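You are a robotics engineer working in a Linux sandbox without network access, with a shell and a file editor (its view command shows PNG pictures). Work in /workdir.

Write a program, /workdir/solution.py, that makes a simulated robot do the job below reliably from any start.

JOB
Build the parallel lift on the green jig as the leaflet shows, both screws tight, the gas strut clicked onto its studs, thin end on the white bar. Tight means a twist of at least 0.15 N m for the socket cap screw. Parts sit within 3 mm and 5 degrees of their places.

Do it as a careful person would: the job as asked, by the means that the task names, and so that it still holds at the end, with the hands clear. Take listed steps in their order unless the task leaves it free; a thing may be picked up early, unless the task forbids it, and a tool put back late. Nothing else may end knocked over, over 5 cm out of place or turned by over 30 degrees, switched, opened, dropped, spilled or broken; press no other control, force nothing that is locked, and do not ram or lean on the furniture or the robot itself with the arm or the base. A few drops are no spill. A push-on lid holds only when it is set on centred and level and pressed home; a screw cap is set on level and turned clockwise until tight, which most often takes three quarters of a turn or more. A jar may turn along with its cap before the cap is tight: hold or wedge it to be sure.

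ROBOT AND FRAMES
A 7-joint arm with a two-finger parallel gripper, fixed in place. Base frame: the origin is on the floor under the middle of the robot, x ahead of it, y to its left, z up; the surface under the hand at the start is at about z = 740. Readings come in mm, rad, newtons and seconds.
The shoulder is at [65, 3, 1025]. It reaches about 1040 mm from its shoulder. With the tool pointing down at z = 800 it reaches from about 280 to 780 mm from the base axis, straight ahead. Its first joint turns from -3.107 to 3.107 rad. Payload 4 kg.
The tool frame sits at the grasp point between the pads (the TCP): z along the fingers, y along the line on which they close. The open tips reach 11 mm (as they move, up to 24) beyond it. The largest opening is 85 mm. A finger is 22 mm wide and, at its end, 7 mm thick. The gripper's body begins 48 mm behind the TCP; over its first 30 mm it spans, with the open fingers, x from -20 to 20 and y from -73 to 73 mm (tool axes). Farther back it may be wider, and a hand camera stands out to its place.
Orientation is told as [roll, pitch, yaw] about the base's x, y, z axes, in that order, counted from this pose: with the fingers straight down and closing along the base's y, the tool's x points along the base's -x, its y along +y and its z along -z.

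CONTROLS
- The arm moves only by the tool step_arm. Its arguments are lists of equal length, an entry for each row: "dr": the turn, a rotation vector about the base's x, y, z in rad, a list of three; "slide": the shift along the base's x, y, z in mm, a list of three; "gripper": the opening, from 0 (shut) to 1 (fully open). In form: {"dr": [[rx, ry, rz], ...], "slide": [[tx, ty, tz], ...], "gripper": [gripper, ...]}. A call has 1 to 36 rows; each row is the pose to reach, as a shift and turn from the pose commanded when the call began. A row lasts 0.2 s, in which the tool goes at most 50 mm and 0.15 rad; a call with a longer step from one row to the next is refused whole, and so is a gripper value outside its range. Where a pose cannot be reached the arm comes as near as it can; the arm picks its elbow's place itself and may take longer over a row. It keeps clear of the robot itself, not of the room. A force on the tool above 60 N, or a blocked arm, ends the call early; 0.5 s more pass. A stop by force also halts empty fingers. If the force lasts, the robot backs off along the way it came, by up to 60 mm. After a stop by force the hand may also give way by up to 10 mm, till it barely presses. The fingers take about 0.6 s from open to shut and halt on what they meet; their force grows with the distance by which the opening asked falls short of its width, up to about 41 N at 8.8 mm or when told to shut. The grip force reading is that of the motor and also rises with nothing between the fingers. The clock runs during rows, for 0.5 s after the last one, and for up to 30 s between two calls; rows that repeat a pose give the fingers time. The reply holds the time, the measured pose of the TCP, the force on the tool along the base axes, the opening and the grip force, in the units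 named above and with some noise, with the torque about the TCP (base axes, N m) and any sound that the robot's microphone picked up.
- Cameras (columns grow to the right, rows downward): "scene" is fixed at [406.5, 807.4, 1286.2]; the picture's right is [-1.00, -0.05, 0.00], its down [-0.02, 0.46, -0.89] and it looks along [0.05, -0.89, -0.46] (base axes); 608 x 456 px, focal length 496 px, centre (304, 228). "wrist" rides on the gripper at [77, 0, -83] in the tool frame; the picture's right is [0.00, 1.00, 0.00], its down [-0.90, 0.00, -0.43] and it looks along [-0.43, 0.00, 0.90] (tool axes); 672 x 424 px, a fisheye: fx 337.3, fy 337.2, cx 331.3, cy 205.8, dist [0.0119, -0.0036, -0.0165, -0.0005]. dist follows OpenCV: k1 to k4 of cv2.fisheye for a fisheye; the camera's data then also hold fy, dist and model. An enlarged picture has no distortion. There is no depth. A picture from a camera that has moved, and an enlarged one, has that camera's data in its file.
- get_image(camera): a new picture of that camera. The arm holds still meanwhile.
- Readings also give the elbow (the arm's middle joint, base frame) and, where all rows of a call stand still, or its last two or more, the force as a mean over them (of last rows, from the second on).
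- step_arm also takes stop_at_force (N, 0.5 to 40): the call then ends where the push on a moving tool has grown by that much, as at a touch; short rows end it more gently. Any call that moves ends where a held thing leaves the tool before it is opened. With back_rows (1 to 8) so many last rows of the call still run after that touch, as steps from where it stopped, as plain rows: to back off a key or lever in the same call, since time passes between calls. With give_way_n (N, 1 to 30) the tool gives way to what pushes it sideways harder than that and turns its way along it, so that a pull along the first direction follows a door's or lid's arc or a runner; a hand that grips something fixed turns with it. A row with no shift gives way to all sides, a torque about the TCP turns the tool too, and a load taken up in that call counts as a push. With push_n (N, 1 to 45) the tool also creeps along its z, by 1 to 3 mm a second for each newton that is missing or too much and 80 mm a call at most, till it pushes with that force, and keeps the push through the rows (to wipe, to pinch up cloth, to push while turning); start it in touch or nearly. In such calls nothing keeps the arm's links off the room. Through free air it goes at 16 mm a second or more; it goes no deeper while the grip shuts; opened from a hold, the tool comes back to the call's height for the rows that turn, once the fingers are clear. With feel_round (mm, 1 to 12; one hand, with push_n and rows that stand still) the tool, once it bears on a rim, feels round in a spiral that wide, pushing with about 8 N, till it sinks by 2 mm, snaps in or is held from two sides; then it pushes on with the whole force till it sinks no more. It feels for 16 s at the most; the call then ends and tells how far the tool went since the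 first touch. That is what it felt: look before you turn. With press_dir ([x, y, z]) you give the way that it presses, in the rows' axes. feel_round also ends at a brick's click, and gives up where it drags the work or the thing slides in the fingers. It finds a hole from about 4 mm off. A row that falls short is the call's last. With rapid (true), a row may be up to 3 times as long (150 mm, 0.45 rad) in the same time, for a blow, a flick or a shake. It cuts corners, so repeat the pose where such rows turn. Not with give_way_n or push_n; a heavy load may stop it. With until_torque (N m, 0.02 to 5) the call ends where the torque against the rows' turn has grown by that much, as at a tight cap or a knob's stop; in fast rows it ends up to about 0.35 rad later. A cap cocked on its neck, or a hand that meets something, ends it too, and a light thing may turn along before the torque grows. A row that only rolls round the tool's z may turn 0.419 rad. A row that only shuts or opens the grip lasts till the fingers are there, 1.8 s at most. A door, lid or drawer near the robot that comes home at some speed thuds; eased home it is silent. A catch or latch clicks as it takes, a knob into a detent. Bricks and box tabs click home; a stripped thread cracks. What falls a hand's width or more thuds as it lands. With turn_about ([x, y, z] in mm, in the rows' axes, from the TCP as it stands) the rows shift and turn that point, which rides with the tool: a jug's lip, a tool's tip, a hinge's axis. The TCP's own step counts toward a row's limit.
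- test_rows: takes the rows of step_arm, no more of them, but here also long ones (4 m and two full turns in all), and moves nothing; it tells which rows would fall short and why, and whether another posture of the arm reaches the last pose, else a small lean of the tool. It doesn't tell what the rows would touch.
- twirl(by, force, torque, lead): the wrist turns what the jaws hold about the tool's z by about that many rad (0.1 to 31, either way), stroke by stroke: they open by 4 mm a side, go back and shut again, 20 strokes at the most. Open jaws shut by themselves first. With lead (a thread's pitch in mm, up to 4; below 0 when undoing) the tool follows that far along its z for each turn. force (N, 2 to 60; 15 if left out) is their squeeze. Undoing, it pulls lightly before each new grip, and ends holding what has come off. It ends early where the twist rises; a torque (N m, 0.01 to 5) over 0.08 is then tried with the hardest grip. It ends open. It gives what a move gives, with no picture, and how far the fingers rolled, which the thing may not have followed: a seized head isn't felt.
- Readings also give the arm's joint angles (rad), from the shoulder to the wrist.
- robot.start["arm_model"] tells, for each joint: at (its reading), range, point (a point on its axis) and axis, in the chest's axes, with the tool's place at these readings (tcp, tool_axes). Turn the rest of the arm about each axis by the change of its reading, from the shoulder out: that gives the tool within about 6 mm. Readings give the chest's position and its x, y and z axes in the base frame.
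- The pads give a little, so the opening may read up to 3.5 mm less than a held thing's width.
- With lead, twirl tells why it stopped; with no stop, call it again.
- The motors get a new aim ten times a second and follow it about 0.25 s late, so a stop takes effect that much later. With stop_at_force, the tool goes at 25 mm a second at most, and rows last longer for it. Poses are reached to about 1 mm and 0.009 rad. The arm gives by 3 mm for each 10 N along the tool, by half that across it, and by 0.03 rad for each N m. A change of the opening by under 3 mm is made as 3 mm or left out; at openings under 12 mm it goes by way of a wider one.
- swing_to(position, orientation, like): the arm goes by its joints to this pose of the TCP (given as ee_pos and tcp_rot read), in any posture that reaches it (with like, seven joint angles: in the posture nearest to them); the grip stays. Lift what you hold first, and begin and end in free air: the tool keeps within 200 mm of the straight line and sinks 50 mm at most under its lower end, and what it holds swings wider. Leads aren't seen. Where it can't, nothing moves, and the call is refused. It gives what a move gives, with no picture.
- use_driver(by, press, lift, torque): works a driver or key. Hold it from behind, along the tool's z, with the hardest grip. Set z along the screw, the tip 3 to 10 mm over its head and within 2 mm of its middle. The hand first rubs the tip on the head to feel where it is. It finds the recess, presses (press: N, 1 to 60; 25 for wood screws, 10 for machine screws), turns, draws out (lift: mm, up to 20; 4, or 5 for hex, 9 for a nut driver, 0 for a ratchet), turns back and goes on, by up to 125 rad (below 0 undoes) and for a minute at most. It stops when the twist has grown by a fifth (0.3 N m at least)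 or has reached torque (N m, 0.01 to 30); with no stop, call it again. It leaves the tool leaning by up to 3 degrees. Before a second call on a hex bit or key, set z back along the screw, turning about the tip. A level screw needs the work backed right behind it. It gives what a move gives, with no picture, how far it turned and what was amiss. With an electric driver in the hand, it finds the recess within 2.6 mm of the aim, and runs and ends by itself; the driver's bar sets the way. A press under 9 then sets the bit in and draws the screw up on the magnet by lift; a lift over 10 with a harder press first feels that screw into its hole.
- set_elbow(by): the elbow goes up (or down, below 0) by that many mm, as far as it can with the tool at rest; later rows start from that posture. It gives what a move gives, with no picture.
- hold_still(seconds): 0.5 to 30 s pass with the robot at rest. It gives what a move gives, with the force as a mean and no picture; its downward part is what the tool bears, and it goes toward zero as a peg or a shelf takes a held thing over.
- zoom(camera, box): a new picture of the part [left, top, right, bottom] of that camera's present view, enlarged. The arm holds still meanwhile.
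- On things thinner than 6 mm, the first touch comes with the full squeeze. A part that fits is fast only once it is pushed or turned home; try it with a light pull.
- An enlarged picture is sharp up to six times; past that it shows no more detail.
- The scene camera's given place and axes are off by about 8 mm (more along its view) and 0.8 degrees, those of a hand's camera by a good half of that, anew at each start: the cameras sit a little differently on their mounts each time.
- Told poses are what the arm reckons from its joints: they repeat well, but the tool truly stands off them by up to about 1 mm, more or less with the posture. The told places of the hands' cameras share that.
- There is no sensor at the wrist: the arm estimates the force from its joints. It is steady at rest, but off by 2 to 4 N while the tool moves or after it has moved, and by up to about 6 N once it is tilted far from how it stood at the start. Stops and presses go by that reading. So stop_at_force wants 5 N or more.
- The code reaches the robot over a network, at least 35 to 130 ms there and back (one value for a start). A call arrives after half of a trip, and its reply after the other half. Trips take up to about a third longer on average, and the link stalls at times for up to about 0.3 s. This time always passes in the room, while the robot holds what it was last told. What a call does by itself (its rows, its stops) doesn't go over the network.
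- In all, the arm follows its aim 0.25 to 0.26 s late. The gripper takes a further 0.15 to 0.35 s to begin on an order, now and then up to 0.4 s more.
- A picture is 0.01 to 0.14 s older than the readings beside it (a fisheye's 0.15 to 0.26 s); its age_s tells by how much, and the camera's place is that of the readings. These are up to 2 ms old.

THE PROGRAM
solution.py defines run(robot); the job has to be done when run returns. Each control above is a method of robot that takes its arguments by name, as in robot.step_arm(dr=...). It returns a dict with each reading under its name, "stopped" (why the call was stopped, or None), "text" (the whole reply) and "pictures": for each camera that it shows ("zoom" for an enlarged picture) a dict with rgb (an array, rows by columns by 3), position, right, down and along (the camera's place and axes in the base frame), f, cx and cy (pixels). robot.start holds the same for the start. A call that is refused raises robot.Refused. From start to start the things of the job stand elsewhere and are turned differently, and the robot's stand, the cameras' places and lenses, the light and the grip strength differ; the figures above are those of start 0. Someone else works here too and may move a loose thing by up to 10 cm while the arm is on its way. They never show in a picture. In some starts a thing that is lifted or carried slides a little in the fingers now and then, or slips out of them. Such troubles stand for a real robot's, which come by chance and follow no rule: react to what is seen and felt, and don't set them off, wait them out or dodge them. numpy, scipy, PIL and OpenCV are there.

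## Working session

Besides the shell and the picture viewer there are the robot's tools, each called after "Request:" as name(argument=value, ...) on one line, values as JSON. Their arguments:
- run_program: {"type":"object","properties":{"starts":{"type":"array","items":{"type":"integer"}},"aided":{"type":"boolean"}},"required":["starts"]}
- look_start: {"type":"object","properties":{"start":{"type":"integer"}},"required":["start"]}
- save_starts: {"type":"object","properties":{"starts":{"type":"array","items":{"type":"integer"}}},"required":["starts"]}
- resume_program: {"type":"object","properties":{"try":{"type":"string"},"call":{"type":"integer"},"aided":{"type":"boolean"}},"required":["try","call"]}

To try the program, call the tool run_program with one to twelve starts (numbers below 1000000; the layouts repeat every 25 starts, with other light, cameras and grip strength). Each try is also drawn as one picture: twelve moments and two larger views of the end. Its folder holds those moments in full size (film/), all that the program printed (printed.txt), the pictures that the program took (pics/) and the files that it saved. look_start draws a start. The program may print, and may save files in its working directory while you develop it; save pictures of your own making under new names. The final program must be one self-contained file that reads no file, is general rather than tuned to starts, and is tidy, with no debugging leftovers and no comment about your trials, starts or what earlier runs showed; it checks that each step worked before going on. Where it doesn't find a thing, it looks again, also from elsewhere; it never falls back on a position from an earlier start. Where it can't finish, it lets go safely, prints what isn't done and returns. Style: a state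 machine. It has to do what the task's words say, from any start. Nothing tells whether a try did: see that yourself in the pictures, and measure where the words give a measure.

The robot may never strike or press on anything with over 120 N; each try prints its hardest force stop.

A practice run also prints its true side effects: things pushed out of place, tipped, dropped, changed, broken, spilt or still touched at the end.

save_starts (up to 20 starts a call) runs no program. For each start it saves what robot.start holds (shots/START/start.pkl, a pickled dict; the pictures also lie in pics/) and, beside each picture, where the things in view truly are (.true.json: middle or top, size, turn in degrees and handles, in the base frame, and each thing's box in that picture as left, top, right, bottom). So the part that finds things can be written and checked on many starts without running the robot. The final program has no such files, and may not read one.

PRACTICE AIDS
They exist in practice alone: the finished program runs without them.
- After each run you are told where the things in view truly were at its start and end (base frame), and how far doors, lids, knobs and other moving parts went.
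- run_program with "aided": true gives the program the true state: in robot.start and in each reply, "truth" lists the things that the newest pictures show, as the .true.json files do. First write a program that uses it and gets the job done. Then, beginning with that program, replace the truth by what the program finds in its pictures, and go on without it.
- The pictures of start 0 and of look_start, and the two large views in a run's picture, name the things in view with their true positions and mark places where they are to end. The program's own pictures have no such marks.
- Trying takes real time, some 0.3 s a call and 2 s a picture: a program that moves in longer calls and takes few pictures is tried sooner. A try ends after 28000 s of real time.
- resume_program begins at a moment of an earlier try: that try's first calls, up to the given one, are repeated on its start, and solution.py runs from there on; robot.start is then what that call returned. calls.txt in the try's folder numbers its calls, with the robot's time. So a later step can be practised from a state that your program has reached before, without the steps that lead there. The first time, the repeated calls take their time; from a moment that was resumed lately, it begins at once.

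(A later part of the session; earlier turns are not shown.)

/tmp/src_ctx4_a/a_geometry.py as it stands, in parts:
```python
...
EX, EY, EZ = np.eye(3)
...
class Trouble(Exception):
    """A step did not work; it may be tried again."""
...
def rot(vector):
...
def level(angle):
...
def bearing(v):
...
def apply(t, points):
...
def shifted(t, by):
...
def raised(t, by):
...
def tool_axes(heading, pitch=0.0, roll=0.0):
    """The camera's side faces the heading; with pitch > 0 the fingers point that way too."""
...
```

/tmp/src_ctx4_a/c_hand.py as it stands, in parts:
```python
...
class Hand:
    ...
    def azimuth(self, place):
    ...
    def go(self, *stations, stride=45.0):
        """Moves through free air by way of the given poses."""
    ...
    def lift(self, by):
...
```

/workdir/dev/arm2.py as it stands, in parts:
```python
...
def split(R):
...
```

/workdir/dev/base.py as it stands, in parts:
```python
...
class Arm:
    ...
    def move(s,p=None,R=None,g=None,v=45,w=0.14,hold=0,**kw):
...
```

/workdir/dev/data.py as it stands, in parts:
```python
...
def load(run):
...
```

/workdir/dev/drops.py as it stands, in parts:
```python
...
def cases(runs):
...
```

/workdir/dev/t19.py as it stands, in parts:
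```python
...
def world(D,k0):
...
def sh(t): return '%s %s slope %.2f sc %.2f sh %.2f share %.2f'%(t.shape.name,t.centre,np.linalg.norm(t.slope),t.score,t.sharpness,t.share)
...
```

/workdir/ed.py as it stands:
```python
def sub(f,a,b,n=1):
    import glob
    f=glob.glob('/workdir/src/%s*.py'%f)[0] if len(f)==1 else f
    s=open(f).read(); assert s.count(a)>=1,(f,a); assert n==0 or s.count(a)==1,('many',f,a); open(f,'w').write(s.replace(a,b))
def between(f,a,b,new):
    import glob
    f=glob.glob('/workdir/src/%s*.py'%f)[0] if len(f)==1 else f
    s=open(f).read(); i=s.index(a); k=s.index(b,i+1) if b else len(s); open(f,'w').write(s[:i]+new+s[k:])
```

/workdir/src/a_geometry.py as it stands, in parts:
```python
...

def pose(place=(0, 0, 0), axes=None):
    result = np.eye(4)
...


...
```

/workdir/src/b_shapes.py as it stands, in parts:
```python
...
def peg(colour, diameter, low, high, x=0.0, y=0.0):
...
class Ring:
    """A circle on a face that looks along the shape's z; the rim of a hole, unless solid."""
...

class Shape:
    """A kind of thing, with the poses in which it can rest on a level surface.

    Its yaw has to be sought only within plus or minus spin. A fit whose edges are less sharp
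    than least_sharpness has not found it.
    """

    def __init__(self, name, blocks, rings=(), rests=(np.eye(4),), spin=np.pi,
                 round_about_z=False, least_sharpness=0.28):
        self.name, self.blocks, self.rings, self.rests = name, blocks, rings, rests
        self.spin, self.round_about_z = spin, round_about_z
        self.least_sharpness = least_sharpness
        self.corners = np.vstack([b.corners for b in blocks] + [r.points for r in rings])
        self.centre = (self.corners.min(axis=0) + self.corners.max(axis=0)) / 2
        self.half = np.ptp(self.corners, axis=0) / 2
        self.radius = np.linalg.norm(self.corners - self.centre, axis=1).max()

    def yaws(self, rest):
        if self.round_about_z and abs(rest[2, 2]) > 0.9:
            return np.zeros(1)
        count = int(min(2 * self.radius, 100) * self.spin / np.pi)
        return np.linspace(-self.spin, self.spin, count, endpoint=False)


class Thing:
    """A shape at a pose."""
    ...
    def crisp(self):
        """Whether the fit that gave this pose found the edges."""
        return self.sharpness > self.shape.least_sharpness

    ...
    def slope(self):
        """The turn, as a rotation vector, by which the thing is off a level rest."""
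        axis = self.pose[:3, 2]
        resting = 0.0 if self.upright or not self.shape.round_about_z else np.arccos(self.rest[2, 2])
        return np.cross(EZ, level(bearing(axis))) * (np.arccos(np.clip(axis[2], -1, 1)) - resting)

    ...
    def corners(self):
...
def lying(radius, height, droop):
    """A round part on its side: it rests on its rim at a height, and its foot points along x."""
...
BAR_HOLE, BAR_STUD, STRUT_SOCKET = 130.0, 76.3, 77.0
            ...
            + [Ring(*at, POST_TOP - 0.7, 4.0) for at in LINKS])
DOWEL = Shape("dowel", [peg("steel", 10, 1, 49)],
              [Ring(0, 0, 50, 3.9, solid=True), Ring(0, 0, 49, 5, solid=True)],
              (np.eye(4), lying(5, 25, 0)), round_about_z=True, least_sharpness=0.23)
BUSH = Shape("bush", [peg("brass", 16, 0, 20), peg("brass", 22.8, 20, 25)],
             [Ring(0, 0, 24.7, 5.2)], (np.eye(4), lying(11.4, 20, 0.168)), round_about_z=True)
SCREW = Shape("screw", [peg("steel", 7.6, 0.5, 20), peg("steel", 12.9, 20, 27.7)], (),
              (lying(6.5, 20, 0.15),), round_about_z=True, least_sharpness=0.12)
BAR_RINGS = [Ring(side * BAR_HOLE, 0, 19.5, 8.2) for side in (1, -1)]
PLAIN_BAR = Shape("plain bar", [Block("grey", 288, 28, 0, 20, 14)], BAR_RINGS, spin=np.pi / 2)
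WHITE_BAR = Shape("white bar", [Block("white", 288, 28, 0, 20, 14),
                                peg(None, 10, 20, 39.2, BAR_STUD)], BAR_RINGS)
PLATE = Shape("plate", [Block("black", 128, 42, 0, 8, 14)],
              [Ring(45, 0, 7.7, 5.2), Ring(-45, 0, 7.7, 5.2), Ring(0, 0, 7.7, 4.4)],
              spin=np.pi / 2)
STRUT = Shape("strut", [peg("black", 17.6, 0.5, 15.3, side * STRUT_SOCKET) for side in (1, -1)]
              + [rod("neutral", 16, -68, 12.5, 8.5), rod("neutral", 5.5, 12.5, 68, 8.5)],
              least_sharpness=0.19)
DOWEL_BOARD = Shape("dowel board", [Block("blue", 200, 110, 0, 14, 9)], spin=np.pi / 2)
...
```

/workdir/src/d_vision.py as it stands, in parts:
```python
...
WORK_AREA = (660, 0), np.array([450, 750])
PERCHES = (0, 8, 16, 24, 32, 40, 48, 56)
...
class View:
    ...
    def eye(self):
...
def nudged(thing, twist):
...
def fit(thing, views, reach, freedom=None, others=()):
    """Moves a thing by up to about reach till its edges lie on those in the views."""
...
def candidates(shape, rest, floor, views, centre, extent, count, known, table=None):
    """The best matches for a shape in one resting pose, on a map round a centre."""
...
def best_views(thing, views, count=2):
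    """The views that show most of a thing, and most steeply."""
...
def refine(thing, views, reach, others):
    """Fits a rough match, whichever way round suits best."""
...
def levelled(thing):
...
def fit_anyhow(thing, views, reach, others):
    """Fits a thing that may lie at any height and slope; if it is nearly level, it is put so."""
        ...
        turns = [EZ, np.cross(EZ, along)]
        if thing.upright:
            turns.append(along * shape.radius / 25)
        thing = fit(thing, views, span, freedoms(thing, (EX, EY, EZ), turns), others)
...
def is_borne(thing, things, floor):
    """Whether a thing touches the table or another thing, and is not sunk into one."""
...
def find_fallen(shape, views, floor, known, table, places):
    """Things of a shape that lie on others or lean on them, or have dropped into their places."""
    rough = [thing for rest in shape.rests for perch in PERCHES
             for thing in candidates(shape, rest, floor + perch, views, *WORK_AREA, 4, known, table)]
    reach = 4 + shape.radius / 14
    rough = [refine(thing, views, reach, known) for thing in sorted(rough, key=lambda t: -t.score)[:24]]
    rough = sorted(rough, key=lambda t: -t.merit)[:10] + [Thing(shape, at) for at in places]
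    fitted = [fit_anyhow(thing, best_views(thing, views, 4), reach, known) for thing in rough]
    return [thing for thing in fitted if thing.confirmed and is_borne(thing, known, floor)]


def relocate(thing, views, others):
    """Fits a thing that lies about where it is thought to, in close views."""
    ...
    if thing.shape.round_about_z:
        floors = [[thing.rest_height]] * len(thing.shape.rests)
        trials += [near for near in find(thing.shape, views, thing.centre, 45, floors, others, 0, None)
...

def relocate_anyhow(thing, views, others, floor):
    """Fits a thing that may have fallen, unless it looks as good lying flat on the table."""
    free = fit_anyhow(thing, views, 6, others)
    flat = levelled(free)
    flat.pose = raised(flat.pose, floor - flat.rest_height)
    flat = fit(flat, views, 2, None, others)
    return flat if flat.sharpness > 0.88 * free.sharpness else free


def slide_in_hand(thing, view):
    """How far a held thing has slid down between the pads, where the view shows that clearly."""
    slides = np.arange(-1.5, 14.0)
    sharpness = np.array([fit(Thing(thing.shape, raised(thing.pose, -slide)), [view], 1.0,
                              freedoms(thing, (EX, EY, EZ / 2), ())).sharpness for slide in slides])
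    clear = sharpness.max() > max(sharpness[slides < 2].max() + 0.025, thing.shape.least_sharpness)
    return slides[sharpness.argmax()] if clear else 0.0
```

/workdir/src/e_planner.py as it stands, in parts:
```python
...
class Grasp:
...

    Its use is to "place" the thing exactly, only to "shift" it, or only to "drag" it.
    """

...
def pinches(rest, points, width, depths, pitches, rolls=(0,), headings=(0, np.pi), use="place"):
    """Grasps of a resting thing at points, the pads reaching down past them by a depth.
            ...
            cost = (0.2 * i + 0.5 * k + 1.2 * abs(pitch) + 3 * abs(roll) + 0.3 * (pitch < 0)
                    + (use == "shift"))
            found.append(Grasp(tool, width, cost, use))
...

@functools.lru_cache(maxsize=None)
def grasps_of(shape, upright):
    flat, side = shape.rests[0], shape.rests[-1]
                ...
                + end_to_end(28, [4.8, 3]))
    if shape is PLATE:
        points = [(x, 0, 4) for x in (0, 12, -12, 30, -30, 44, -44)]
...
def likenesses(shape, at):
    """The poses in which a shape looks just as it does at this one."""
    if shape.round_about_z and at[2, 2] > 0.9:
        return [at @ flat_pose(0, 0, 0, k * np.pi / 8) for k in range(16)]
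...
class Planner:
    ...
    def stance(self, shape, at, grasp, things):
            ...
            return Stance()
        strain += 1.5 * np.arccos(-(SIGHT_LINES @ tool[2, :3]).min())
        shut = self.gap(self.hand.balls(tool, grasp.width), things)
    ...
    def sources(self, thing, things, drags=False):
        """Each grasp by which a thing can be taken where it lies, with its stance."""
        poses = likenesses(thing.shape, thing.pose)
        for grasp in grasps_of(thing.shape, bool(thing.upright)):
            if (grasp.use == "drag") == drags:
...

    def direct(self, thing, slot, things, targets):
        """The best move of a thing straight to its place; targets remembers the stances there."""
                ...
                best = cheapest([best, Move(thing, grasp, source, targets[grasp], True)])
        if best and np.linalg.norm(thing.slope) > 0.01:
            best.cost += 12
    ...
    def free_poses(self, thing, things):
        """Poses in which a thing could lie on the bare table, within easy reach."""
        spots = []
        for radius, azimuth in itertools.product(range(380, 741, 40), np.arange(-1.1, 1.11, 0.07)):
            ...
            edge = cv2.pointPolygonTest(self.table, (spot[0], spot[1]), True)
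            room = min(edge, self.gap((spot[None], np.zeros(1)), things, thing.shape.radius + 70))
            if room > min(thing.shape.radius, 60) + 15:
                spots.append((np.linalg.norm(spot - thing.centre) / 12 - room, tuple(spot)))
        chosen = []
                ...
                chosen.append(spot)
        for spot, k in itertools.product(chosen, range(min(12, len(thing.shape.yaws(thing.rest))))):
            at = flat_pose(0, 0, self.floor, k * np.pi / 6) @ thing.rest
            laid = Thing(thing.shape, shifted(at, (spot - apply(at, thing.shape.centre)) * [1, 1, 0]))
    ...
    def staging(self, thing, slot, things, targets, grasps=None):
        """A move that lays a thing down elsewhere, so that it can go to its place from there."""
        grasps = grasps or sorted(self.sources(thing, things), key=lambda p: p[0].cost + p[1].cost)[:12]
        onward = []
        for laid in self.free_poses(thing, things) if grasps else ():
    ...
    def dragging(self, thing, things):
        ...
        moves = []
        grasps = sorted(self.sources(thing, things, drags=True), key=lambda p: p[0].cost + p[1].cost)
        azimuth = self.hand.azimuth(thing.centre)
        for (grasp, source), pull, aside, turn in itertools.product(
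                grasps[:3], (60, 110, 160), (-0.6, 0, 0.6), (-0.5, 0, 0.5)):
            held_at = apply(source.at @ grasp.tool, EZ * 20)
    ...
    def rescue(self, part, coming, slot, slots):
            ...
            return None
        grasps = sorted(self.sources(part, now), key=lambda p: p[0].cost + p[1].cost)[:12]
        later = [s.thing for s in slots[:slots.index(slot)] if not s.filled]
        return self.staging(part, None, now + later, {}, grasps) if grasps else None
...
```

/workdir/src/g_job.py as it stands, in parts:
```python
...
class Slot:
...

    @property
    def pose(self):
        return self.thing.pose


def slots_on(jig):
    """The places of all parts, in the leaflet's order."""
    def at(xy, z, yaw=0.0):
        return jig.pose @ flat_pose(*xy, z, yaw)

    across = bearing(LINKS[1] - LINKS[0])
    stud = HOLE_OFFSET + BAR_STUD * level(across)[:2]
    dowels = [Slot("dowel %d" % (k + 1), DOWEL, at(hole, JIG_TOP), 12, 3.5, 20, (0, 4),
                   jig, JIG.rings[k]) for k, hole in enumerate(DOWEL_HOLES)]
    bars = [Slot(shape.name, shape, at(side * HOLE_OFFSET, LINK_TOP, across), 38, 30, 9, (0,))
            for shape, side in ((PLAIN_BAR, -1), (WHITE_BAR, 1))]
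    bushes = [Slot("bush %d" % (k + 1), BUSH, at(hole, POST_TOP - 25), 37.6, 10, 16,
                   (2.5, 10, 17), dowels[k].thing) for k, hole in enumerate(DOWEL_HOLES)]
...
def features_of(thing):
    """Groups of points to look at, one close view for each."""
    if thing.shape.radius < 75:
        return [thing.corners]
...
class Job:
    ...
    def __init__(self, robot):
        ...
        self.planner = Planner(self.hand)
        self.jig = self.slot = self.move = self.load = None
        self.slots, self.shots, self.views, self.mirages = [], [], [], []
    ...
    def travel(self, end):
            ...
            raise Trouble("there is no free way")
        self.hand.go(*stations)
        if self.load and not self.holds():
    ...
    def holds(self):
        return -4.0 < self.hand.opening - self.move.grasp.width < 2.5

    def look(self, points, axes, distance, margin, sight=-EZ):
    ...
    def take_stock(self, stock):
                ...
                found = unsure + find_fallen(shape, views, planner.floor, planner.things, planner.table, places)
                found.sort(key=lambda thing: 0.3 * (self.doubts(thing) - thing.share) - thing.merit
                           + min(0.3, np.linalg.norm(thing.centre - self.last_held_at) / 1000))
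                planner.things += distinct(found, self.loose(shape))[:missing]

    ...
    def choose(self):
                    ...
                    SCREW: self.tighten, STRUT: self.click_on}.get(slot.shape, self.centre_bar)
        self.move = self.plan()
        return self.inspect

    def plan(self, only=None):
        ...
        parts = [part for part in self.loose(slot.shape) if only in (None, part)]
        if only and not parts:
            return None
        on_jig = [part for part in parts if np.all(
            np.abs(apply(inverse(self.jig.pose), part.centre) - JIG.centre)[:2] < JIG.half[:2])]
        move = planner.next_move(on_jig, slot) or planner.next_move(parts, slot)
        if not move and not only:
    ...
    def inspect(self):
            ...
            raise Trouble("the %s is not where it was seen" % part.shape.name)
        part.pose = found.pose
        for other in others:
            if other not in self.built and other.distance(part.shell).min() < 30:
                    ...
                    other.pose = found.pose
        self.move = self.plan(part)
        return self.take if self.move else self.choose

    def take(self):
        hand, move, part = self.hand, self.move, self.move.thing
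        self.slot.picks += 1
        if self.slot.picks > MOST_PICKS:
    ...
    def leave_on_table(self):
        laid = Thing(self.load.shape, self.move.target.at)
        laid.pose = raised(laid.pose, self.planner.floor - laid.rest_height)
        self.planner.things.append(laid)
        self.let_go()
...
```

View /tmp/a.png

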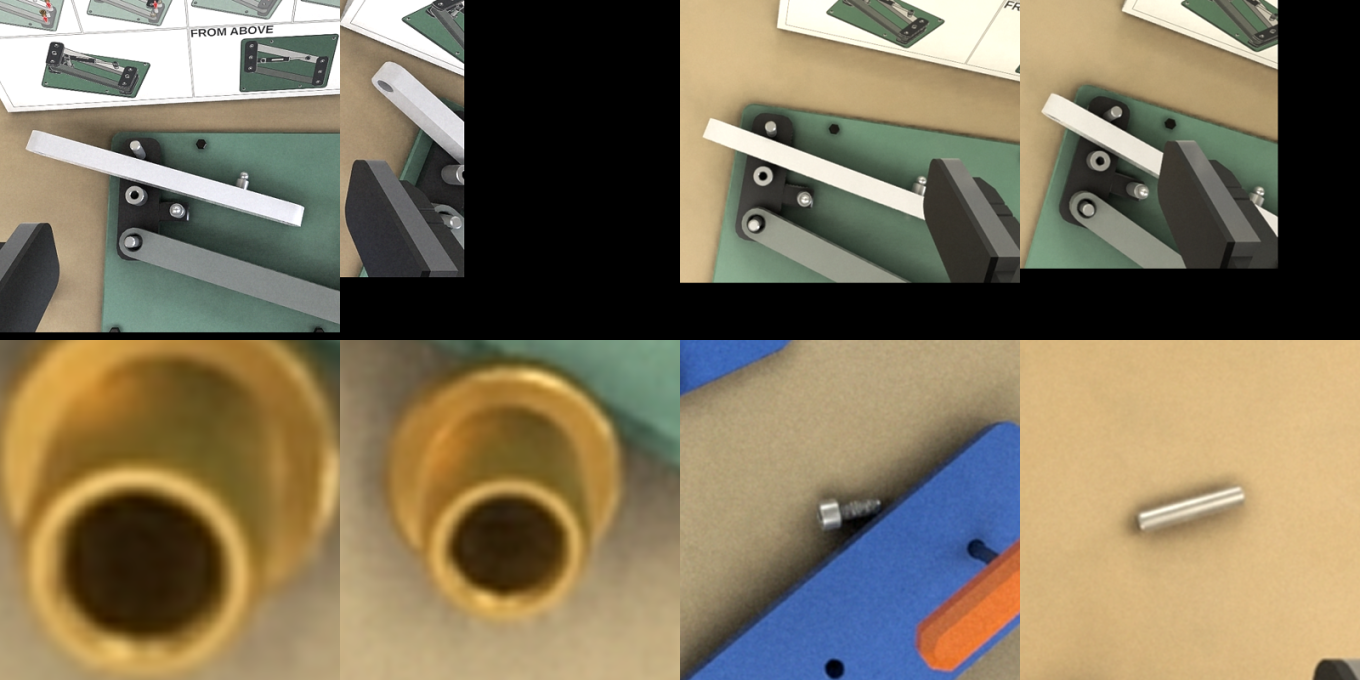

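```bash
cd /workdir && cp -r src /tmp/src_ctx4_b && python - <<'E'
from ed import *
between('b','class Shape:','    def yaws','''class Shape:
    """A kind of thing, with the poses in which it can rest on a level surface.

    After a fall it may also lie upset: turned about its x by one of some angles. Its yaw has to
    be sought only within plus or minus spin. A fit with less than least_sharpness has missed it.
    """

    def __init__(self, name, blocks, rings=(), rests=(np.eye(4),), upsets=(), spin=np.pi,
                 round_about_z=False, least_sharpness=0.28):
        self.name, self.blocks, self.rings = name, blocks, rings
        self.spin, self.round_about_z = spin, round_about_z
        self.least_sharpness = least_sharpness
        self.corners = np.vstack([b.corners for b in blocks] + [r.points for r in rings])
        self.centre = (self.corners.min(axis=0) + self.corners.max(axis=0)) / 2
        self.half = np.ptp(self.corners, axis=0) / 2
        self.radius = np.linalg.norm(self.corners - self.centre, axis=1).max()
        self.fair_rests, self.upsets = len(rests), upsets
        self.rests = [*rests, *map(self.rolled, upsets)]

    def rolled(self, angle):
        """The pose in which it touches a level surface when turned about its x."""
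        axes = rot(EX * angle)
        return pose(-EZ * (self.corners @ axes[2]).min(), axes)

''')
sub('b','return self.sharpness > self.shape.least_sharpness','return self.sharpness > self.shape.least_sharpness * (1 if self.upright else 0.55)')
between('b','    @property\n    def rest(self)','    @property\n    def rest_height','''    @property
    def posture(self):
        """The number of the shape's rest that is nearest to how the thing lies."""
        ups = np.array([rest[2, :3] for rest in self.shape.rests])
        if self.shape.round_about_z:
            return int(np.abs(np.arccos(ups[:, 2]) - angle_from_up(self.pose[:3, 2])).argmin())
        return int((ups @ self.pose[2, :3]).argmax())

    @property
    def rest(self):
        return self.shape.rests[self.posture]

    @property
    def upset(self):
        return self.posture >= self.shape.fair_rests

''')
between('b','        axis = self.pose[:3, 2]\n        resting','    @property\n    def centre','''        if self.shape.round_about_z:
            axis, resting = self.pose[:3, 2], angle_from_up(self.rest[:3, 2])
        else:
            axis, resting = self.pose[:3, :3] @ self.rest[2, :3], 0.0
        return np.cross(EZ, level(bearing(axis))) * (angle_from_up(axis) - resting)

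    @property
    def askew(self):
        return self.upset or np.linalg.norm(self.slope) > 0.01

''')
sub('a','def pose(place','''def angle_from_up(direction):
    return np.arccos(np.clip(direction[2], -1, 1))


def pose(place''')
between('b','DOWEL = Shape','BAR_RINGS =','''DOWEL = Shape("dowel", [peg("steel", 10, 1, 49)],
              [Ring(0, 0, 50, 3.9, solid=True), Ring(0, 0, 49, 5, solid=True)],
              (np.eye(4), lying(5, 25, 0)), round_about_z=True, least_sharpness=0.23)
BUSH = Shape("bush", [peg("brass", 16, 0, 20), peg("brass", 22.8, 20, 25)], [Ring(0, 0, 24.7, 5.2)],
             (np.eye(4), lying(11.4, 20, 0.168)), [np.pi], round_about_z=True)
SCREW = Shape("screw", [peg("steel", 7.6, 0.5, 20), peg("steel", 12.9, 20, 27.7)], (),
              (lying(6.5, 20, 0.15), np.eye(4)), [np.pi], round_about_z=True, least_sharpness=0.22)
''')
sub('b','BAR_RINGS, spin=np.pi / 2)','BAR_RINGS,\n                  upsets=[np.pi / 2], spin=np.pi / 2)')
sub('b','peg(None, 10, 20, 39.2, BAR_STUD)], BAR_RINGS)','peg(None, 10, 20, 39.2, BAR_STUD)], BAR_RINGS, upsets=ANY_SIDE)')
sub('b','              least_sharpness=0.19)','              upsets=ANY_SIDE, least_sharpness=0.19)')
sub('b','BAR_RINGS = [','ANY_SIDE = (np.pi / 2, -np.pi / 2, np.pi)\nBAR_RINGS = [')
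# vision
sub('d','''        if thing.upright:
            turns.append(along * shape.radius / 25)''','''        if not shape.round_about_z or abs(thing.pose[2, 2]) > 0.7:
            turns.append(along * max(1, shape.radius / 25))''')
sub('d','''    rough = [thing for rest in shape.rests for perch in PERCHES
             for thing in candidates(shape, rest, floor + perch, views, *WORK_AREA, 4, known, table)]
    reach = 4 + shape.radius / 14
    rough = [refine(thing, views, reach, known) for thing in sorted(rough, key=lambda t: -t.score)[:24]]
    rough = sorted(rough, key=lambda t: -t.merit)[:10] + [Thing(shape, at) for at in places]
    fitted = [fit_anyhow(thing, best_views(thing, views, 4), reach, known) for thing in rough]
    return [thing for thing in fitted if thing.confirmed and is_borne(thing, known, floor)]
''','''    reach, flat = 4 + shape.radius / 14, []
    for rest in shape.rests:
        rough = sorted((thing for perch in PERCHES for thing in candidates(
            shape, rest, floor + perch, views, *WORK_AREA, 4, known, table)), key=lambda t: -t.score)
        flat += sorted((refine(thing, views, reach, known) for thing in rough[:14]),
                       key=lambda t: -t.merit)[:6]
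    free = [fit_anyhow(thing, best_views(thing, views, 4), reach, known)
            for thing in flat + [Thing(shape, at) for at in places]]
    return [thing for thing in flat + free if thing.confirmed and is_borne(thing, known, floor)]
''')
sub('d','floors = [[thing.rest_height]] * len(thing.shape.rests)','floors = [[thing.rest_height]] * thing.shape.fair_rests')
between('d','def relocate_anyhow','def slide_in_hand','''def relocate_anyhow(thing, views, others, floor):
    """Fits a thing that may have fallen, unless it looks as good lying flat on the table."""
    shape, trials = thing.shape, [thing]
    if shape.round_about_z:
        trials += [near for rest in shape.rests for near in candidates(
            shape, rest, thing.corners[:, 2].min(), views, thing.centre, 30, 1, others)]
    elif shape.upsets:
        trials += [Thing(shape, nudged(thing, np.r_[thing.pose[:3, 0] * roll, 0, 0, 0]))
                   for roll in (0.8, -0.8, *ANY_SIDE)]
    free = max((fit_anyhow(trial, views, 7, others) for trial in trials),
               key=lambda t: t.sharpness * 3 + t.score - 0.04 * t.upset)
    flat = levelled(free)
    flat.pose = raised(flat.pose, floor - flat.rest_height)
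    flat = fit(flat, views, 2, None, others)
    return flat if flat.sharpness > 0.88 * free.sharpness else free


''')
# planner
between('e','@functools.lru_cache(maxsize=None)\ndef grasps_of','    if shape is PLATE:','''def upset_grasps(shape, rest):
    """Grasps from which an upset thing can be tipped over."""
    if shape.round_about_z:
        width = 2 * shape.blocks[0].half[0]
        return pinches(rest, [EZ * 7], width, [5, 9], (0.3, 0.5, 0.65, 0.8), headings=[0], use="tip")
    middle, width = (8.5, 17) if shape is STRUT else (10, 28 if rest[2, 2] < -0.9 else 20)
    return pinches(rest, [(x, 0, middle) for x in np.array([0, 14, -14]) - 20 * (shape is STRUT)],
                   width, [7.4, 4.5], (0, 0.3, 0.6), (0, 0.15, -0.15, 0.3, -0.3), use="tip")


def laying_pose(thing):
    """The pose in which to let a thing go on the table; from it an upset one falls over."""
    shape = thing.shape
    if not thing.upset:
        return shape.rests[0] if shape is SCREW else thing.rest
    angle = shape.upsets[thing.posture - shape.fair_rests]
    return shape.rolled(angle - np.sign(angle) * (1.3 if shape.round_about_z else 0.92))


@functools.lru_cache(maxsize=None)
def grasps_of(shape, posture):
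    if posture >= shape.fair_rests:
        return upset_grasps(shape, shape.rests[posture])
    flat, side = np.eye(4), shape.rests[0 if shape is SCREW else posture]

    def end_to_end(length, depths):
        return pinches(side, [(0, y, length / 2) for y in (0, 5, -5, 8.5, -8.5)], length, depths,
                       (0, 0.2, 0.4, 0.6), headings=(np.pi / 2, -np.pi / 2), use="shift")

    def skew(height, width, depth):
        return pinches(side, [(0, y, height) for y in (0, 6, -6)], width, [depth], (0, 0.3),
                       headings=[k * np.pi / 6 for k in range(12) if k % 3], use="pluck")

    if shape is DOWEL and posture == 0:
        return pinches(flat, [EZ * 38], 10, [12], (0, 0.2, 0.4, 0.6), headings=[0])
    if shape is DOWEL:
        return (pinches(side, [EZ * 33, EZ * 25], 10, [4.2], (0, 0.3, 0.7, 0.85))
                + pinches(side, [EZ * 25, EZ * 12, EZ * 42], 10, [4.2, 2.8], (0, 0.3), (0, 0.2, -0.2),
                          use="shift")
                + end_to_end(50, [4.2, 2.5]))
    if shape is BUSH and posture == 0:
        return pinches(flat, [EZ * 22.5], 22.8, [5.5, 9], (0, 0.2, 0.4, 0.6, 0.8), headings=[0])
    if shape is BUSH:
        return (pinches(side, [EZ * 22.5], 22.8, [9.5], (0, 0.3, 0.6, 0.75, 0.9))
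                + pinches(side, [EZ * 22.5], 22.8, [7, 4], (0, 0.3), (0, 0.2, -0.2), use="shift")
                + end_to_end(25, [8, 3]) + skew(15, 29, 7))
    if shape is SCREW:
        return (pinches(side, [EZ * 25], 13, [6.0], (0, 0.25, 0.5, 0.75, 0.84, 0.95), (0, 0.15, -0.15))
                + pinches(side, [EZ * 25], 13, [4.5, 3], (0, 0.25, 0.5), use="shift")
                + pinches(side, [EZ * 7], 7.8, [3.8, 2.5], [0], use="shift")
                + end_to_end(28, [4.8, 3]) + skew(23, 20, 4.5))
''')
sub('e','''    Its use is to "place" the thing exactly, only to "shift" it, or only to "drag" it.
''','''    Its use is to "place" the thing exactly, or only to "shift" it, to "pluck" it out of a corner,
    to "tip" it over or to "drag" it.
''')
sub('e','''+ (use == "shift"))''','''+ {"shift": 1, "pluck": 5}.get(use, 0))''')
sub('e','grasps_of(thing.shape, bool(thing.upright))','grasps_of(thing.shape, thing.posture)',0)
sub('e','if shape.round_about_z and at[2, 2] > 0.9:','if shape.round_about_z and abs(at[2, 2]) > 0.85:')
sub('e','strain += 1.5 * np.arccos(-(SIGHT_LINES @ tool[2, :3]).min())','strain += 1.5 * np.arccos(min(1, -(SIGHT_LINES @ tool[2, :3]).min()))')
sub('e','if best and np.linalg.norm(thing.slope) > 0.01:','if best and thing.askew:')
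sub('e','''        spots = []''','''        laying, spots = laying_pose(thing), []''')
sub('e','things, thing.shape.radius + 70))','things, thing.shape.radius + 55))')
sub('e','np.linalg.norm(spot - thing.centre) / 12 - room','np.linalg.norm(spot - thing.centre) / 8 - room')
sub('e','len(thing.shape.yaws(thing.rest))','len(thing.shape.yaws(laying))')
sub('e','k * np.pi / 6) @ thing.rest','k * np.pi / 6) @ laying')
sub('e','''        grasps = grasps or sorted(self.sources(thing, things), key=lambda p: p[0].cost + p[1].cost)[:12]
        onward = []''','''        grasps = grasps or self.best_sources(thing, things, 60 if thing.upset else 12)
        onward, slot = [], None if thing.upset else slot''')
sub('e','''        grasps = sorted(self.sources(part, now), key=lambda p: p[0].cost + p[1].cost)[:12]
''','''        grasps = self.best_sources(part, now, 12)
''')
sub('e','''        grasps = sorted(self.sources(thing, things, drags=True), key=lambda p: p[0].cost + p[1].cost)
''','''        grasps = self.best_sources(thing, things, 3, drags=True)
''')
sub('e','grasps[:3], (60','grasps, (60')
sub('e','''    def direct(self''','''    def best_sources(self, thing, things, count, drags=False):
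        return sorted(self.sources(thing, things, drags), key=lambda p: p[0].cost + p[1].cost)[:count]

    def direct(self''')
sub('e','''        poses = likenesses(thing.shape, thing.pose)
        for grasp in''','''        poses = likenesses(thing.shape, thing.pose)
        for grasp in''')
# job
sub('g','self.hand.go(*stations)','self.hand.go(*stations, stride=30.0 if self.load else 45.0)')
sub('g','''        return -4.0 < self.hand.opening - self.move.grasp.width < 2.5
''','''        grasp = self.move.grasp
        return (5.0 if grasp.use == "pluck" else grasp.width - 4.0) < self.hand.opening < grasp.width + 2.5
''')
sub('g','''                found.sort(key=lambda thing: 0.3 * (self.doubts(thing) - thing.share) - thing.merit
''','''                found.sort(key=lambda thing: 0.3 * (self.doubts(thing) - thing.share) - thing.merit
                           + 0.06 * thing.askew
''')
sub('g','''        self.move = self.plan()
        return self.inspect
''','''        self.move, parts = self.plan(), self.loose(slot.shape)
        if not self.move and not parts:
            raise Trouble("no %s is to be seen" % slot.shape.name)
        self.part = self.move.thing if self.move else min(parts, key=self.doubts)
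        return self.inspect
''')
between('g','        if only and not parts:\n','        on_jig =','')
between('g','        move = planner.next_move(on_jig','        part.pose = found.pose\n        for other','''        return planner.next_move(on_jig, slot) or planner.next_move(parts, slot)

    def inspect(self):
        """Looks closely at the chosen part and its neighbours, and plans anew."""
        part, others, planned = self.part, self.planner.others(self.part), self.move
        axes = tool_axes(self.hand.azimuth(part.centre), 0.3)
        if planned:
            axes = (planned.source.at @ planned.grasp.tool)[:3, :3]
            self.hand.asked_opening = planned.source.opening
        self.mirages.append(Thing(part.shape, part.pose))
        self.views = [self.look(points, axes, 200, 25) for points in features_of(part)]
        found = relocate(part, self.views, others)
        if self.troubles or part.askew or not planned:
            self.views += [view for points in features_of(part) for view in self.side_views(points)]
            found = relocate_anyhow(found, self.views, others, self.planner.floor)
        if not found.confirmed:
            raise Trouble("the %s is not where it was seen" % part.shape.name)
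''')
sub('g','''        self.move = self.plan(part)
        return self.take if self.move else self.choose
''','''        self.move = self.plan(part)
        if not self.move and not planned:
            raise Trouble("the %s cannot be reached" % part.shape.name)
        self.mirages.pop()
        return self.take if self.move else self.choose
''')
sub('g','self.jig = self.slot = self.move = self.load = None','self.jig = self.slot = self.part = self.move = self.load = None')
between('g','        laid.pose = raised(laid.pose, self.planner.floor','    def aim','''        laid.pose = raised(laid.pose, self.planner.floor - laid.corners[:, 2].min())
        self.planner.things.append(laid)
        self.let_go()
        if self.move.grasp.use in ("drag", "tip"):
            self.hand.go(shifted(self.hand.pose, -30 * self.hand.pose[:3, 2]), stride=8)
            self.last_held_at = laid.centre
            self.rise()
            return self.survey
        self.hand.lift(25)
        return self.choose

''')
sub('g','''        laid.pose = raised(laid.pose, self.planner.floor - laid.corners[:, 2].min())
''','''        laid.pose = raised(laid.pose, self.planner.floor - laid.rest_height)
''')
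sub('g','''    if thing.shape.radius < 75:''','''    if thing.shape.radius < 75:''')
E
cat > dev/t22.py <<'E'
"""t22.py RUN:pic ... : whole take_stock + plan after a drop, offline"""
from t19 import *
import drops
class R:
    Refused=KeyError
    def __init__(s,n): s.start=pickle.load(open(f'/workdir/shots/{n}/start.pkl','rb'))
for run,name,k,at,new,ev,D in drops.cases(sorted({a.split(':')[0] for a in sys.argv[1:]})):
    if not any(a==run or a=='%s:%d'%(run,k) or a==run[:3] for a in sys.argv[1:]): continue
    s,jig,slots=world(D,k); j=Job(R(4)); j.jig,j.slots=jig,slots; j.eye.correction,j.eye.table_colour=s['corr'],s['colour']; j.planner.floor=s['floor']
    j.hand.shoulder=np.array(s['start']['chest position'])+np.r_[s['start']['arm_model']['point'][0][:2],0]
    j.shots=[(dict(e['pic'],rgb=cv2.imdecode(e['pic']['png'],1)),e['pose'],e['opening']) for e in D['pics'][k:k+10]]
    j.last_held_at=at; t0=time.time(); j.take_stock(STOCK); t1=time.time(); j.slot=next(x for x in slots if x.name==name)
    c=np.array(list(new)[0][0]) if new else at; t=min(j.loose(j.slot.shape),key=lambda t:np.linalg.norm(t.centre-c),default=None)
    print(run,name,k,new,'\n    ',t and sh(t)+' posture %d tilt %.0f'%(t.posture,np.degrees(angle_from_up(t.pose[:3,2]))))
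    if t:
        m=j.plan(t); print('    ',m and (m.grasp.use,m.grasp.width,'final' if m.final else 'stage','%.1f+%.1f+%.1f'%(m.grasp.cost,m.source.cost,m.target.cost),apply(m.target.at,t.shape.centre)),'%.0f s %.0f s'%(t1-t0,time.time()-t1),flush=True)
E
cd dev; (timeout 570 python t22.py 034_start14:74 034_start9:126 034_start10:49 > /tmp/o1 2>&1 & timeout 570 python t22.py 034_start19:90 034_start5:112 034_start1:59 > /tmp/o2 2>&1; wait); cat /tmp/o1 /tmp/o2
```

```text
034_start10 dowel 4 49 {((597.0, -71.0, 753.0), 90)} 
     dowel [597.74 -69.67 752.84] slope 0.00 sc 0.94 sh 0.61 share 1.00 posture 1 tilt 90
     ('place', 10, 'final', '0.8+2.4+1.7', array([ 512.71, -174.34,  772.34])) 58 s 1 s
034_start14 white bar 74 {((760.0, 41.0, 773.0), 91)} 
     white bar [760.23  41.44 775.4 ] slope 0.06 sc 0.81 sh 0.56 share 1.00 posture 2 tilt 93
     ('tip', 20, 'stage', '0.5+1.5+6.0', array([705.93, 361.35, 767.24])) 79 s 3 s
034_start9 bush 4 126 {((470.0, 114.0, 756.0), 155)} 
     bush [472.39 114.85 752.07] slope 0.00 sc 0.57 sh 0.39 share 1.00 posture 0 tilt 0
     ('place', 22.8, 'final', '0.0+0.0+0.6', array([ 512.37, -124.05,  782.57])) 46 s 0 s
034_start1 dowel 4 59 {((636.0, -190.0, 760.0), 71)} 
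     dowel [ 635.74 -190.81  762.57] slope 0.32 sc 0.91 sh 0.60 share 1.00 posture 1 tilt 72
     ('place', 10, 'stage', '0.4+0.5+4.4', array([742.43, 159.08, 744.86])) 54 s 4 s
034_start19 white bar 90 {((702.0, 45.0, 770.0), 91)} 
     white bar [701.31  44.24 768.89] slope 0.08 sc 0.84 sh 0.52 share 0.77 posture 1 tilt 94
     ('tip', 20, 'stage', '0.4+0.7+5.2', array([750.02, 267.7 , 766.87])) 71 s 7 s
034_start19 white bar 90 {((702.0, 45.0, 770.0), 91)} 
     white bar [701.31  44.24 768.89] slope 0.08 sc 0.84 sh 0.52 share 0.77 posture 1 tilt 94
     ('tip', 20, 'stage', '0.4+0.7+5.2', array([750.02, 267.7 , 766.87])) 67 s 5 s
034_start5 screw 2 112 {((468.0, -452.0, 745.0), 81)} 
     screw [ 467.42 -450.75  745.22] slope 0.00 sc 0.61 sh 0.44 share 1.00 posture 0 tilt 81
     ('pluck', 20, 'stage', '5.9+0.9+3.8', array([ 513.55, -422.62,  745.22])) 11 s 6 s
```

```bash
cd /workdir && ls && wc -l src/*
```

```text
build.py
dev
ed.py
lg.sh
mont.py
pics
runs
shots
solution.py
src
start0
   119 src/a_geometry.py
   233 src/b_shapes.py
   247 src/c_hand.py
   466 src/d_vision.py
   390 src/e_planner.py
    40 src/f_eye.py
   570 src/g_job.py
  2065 total
```

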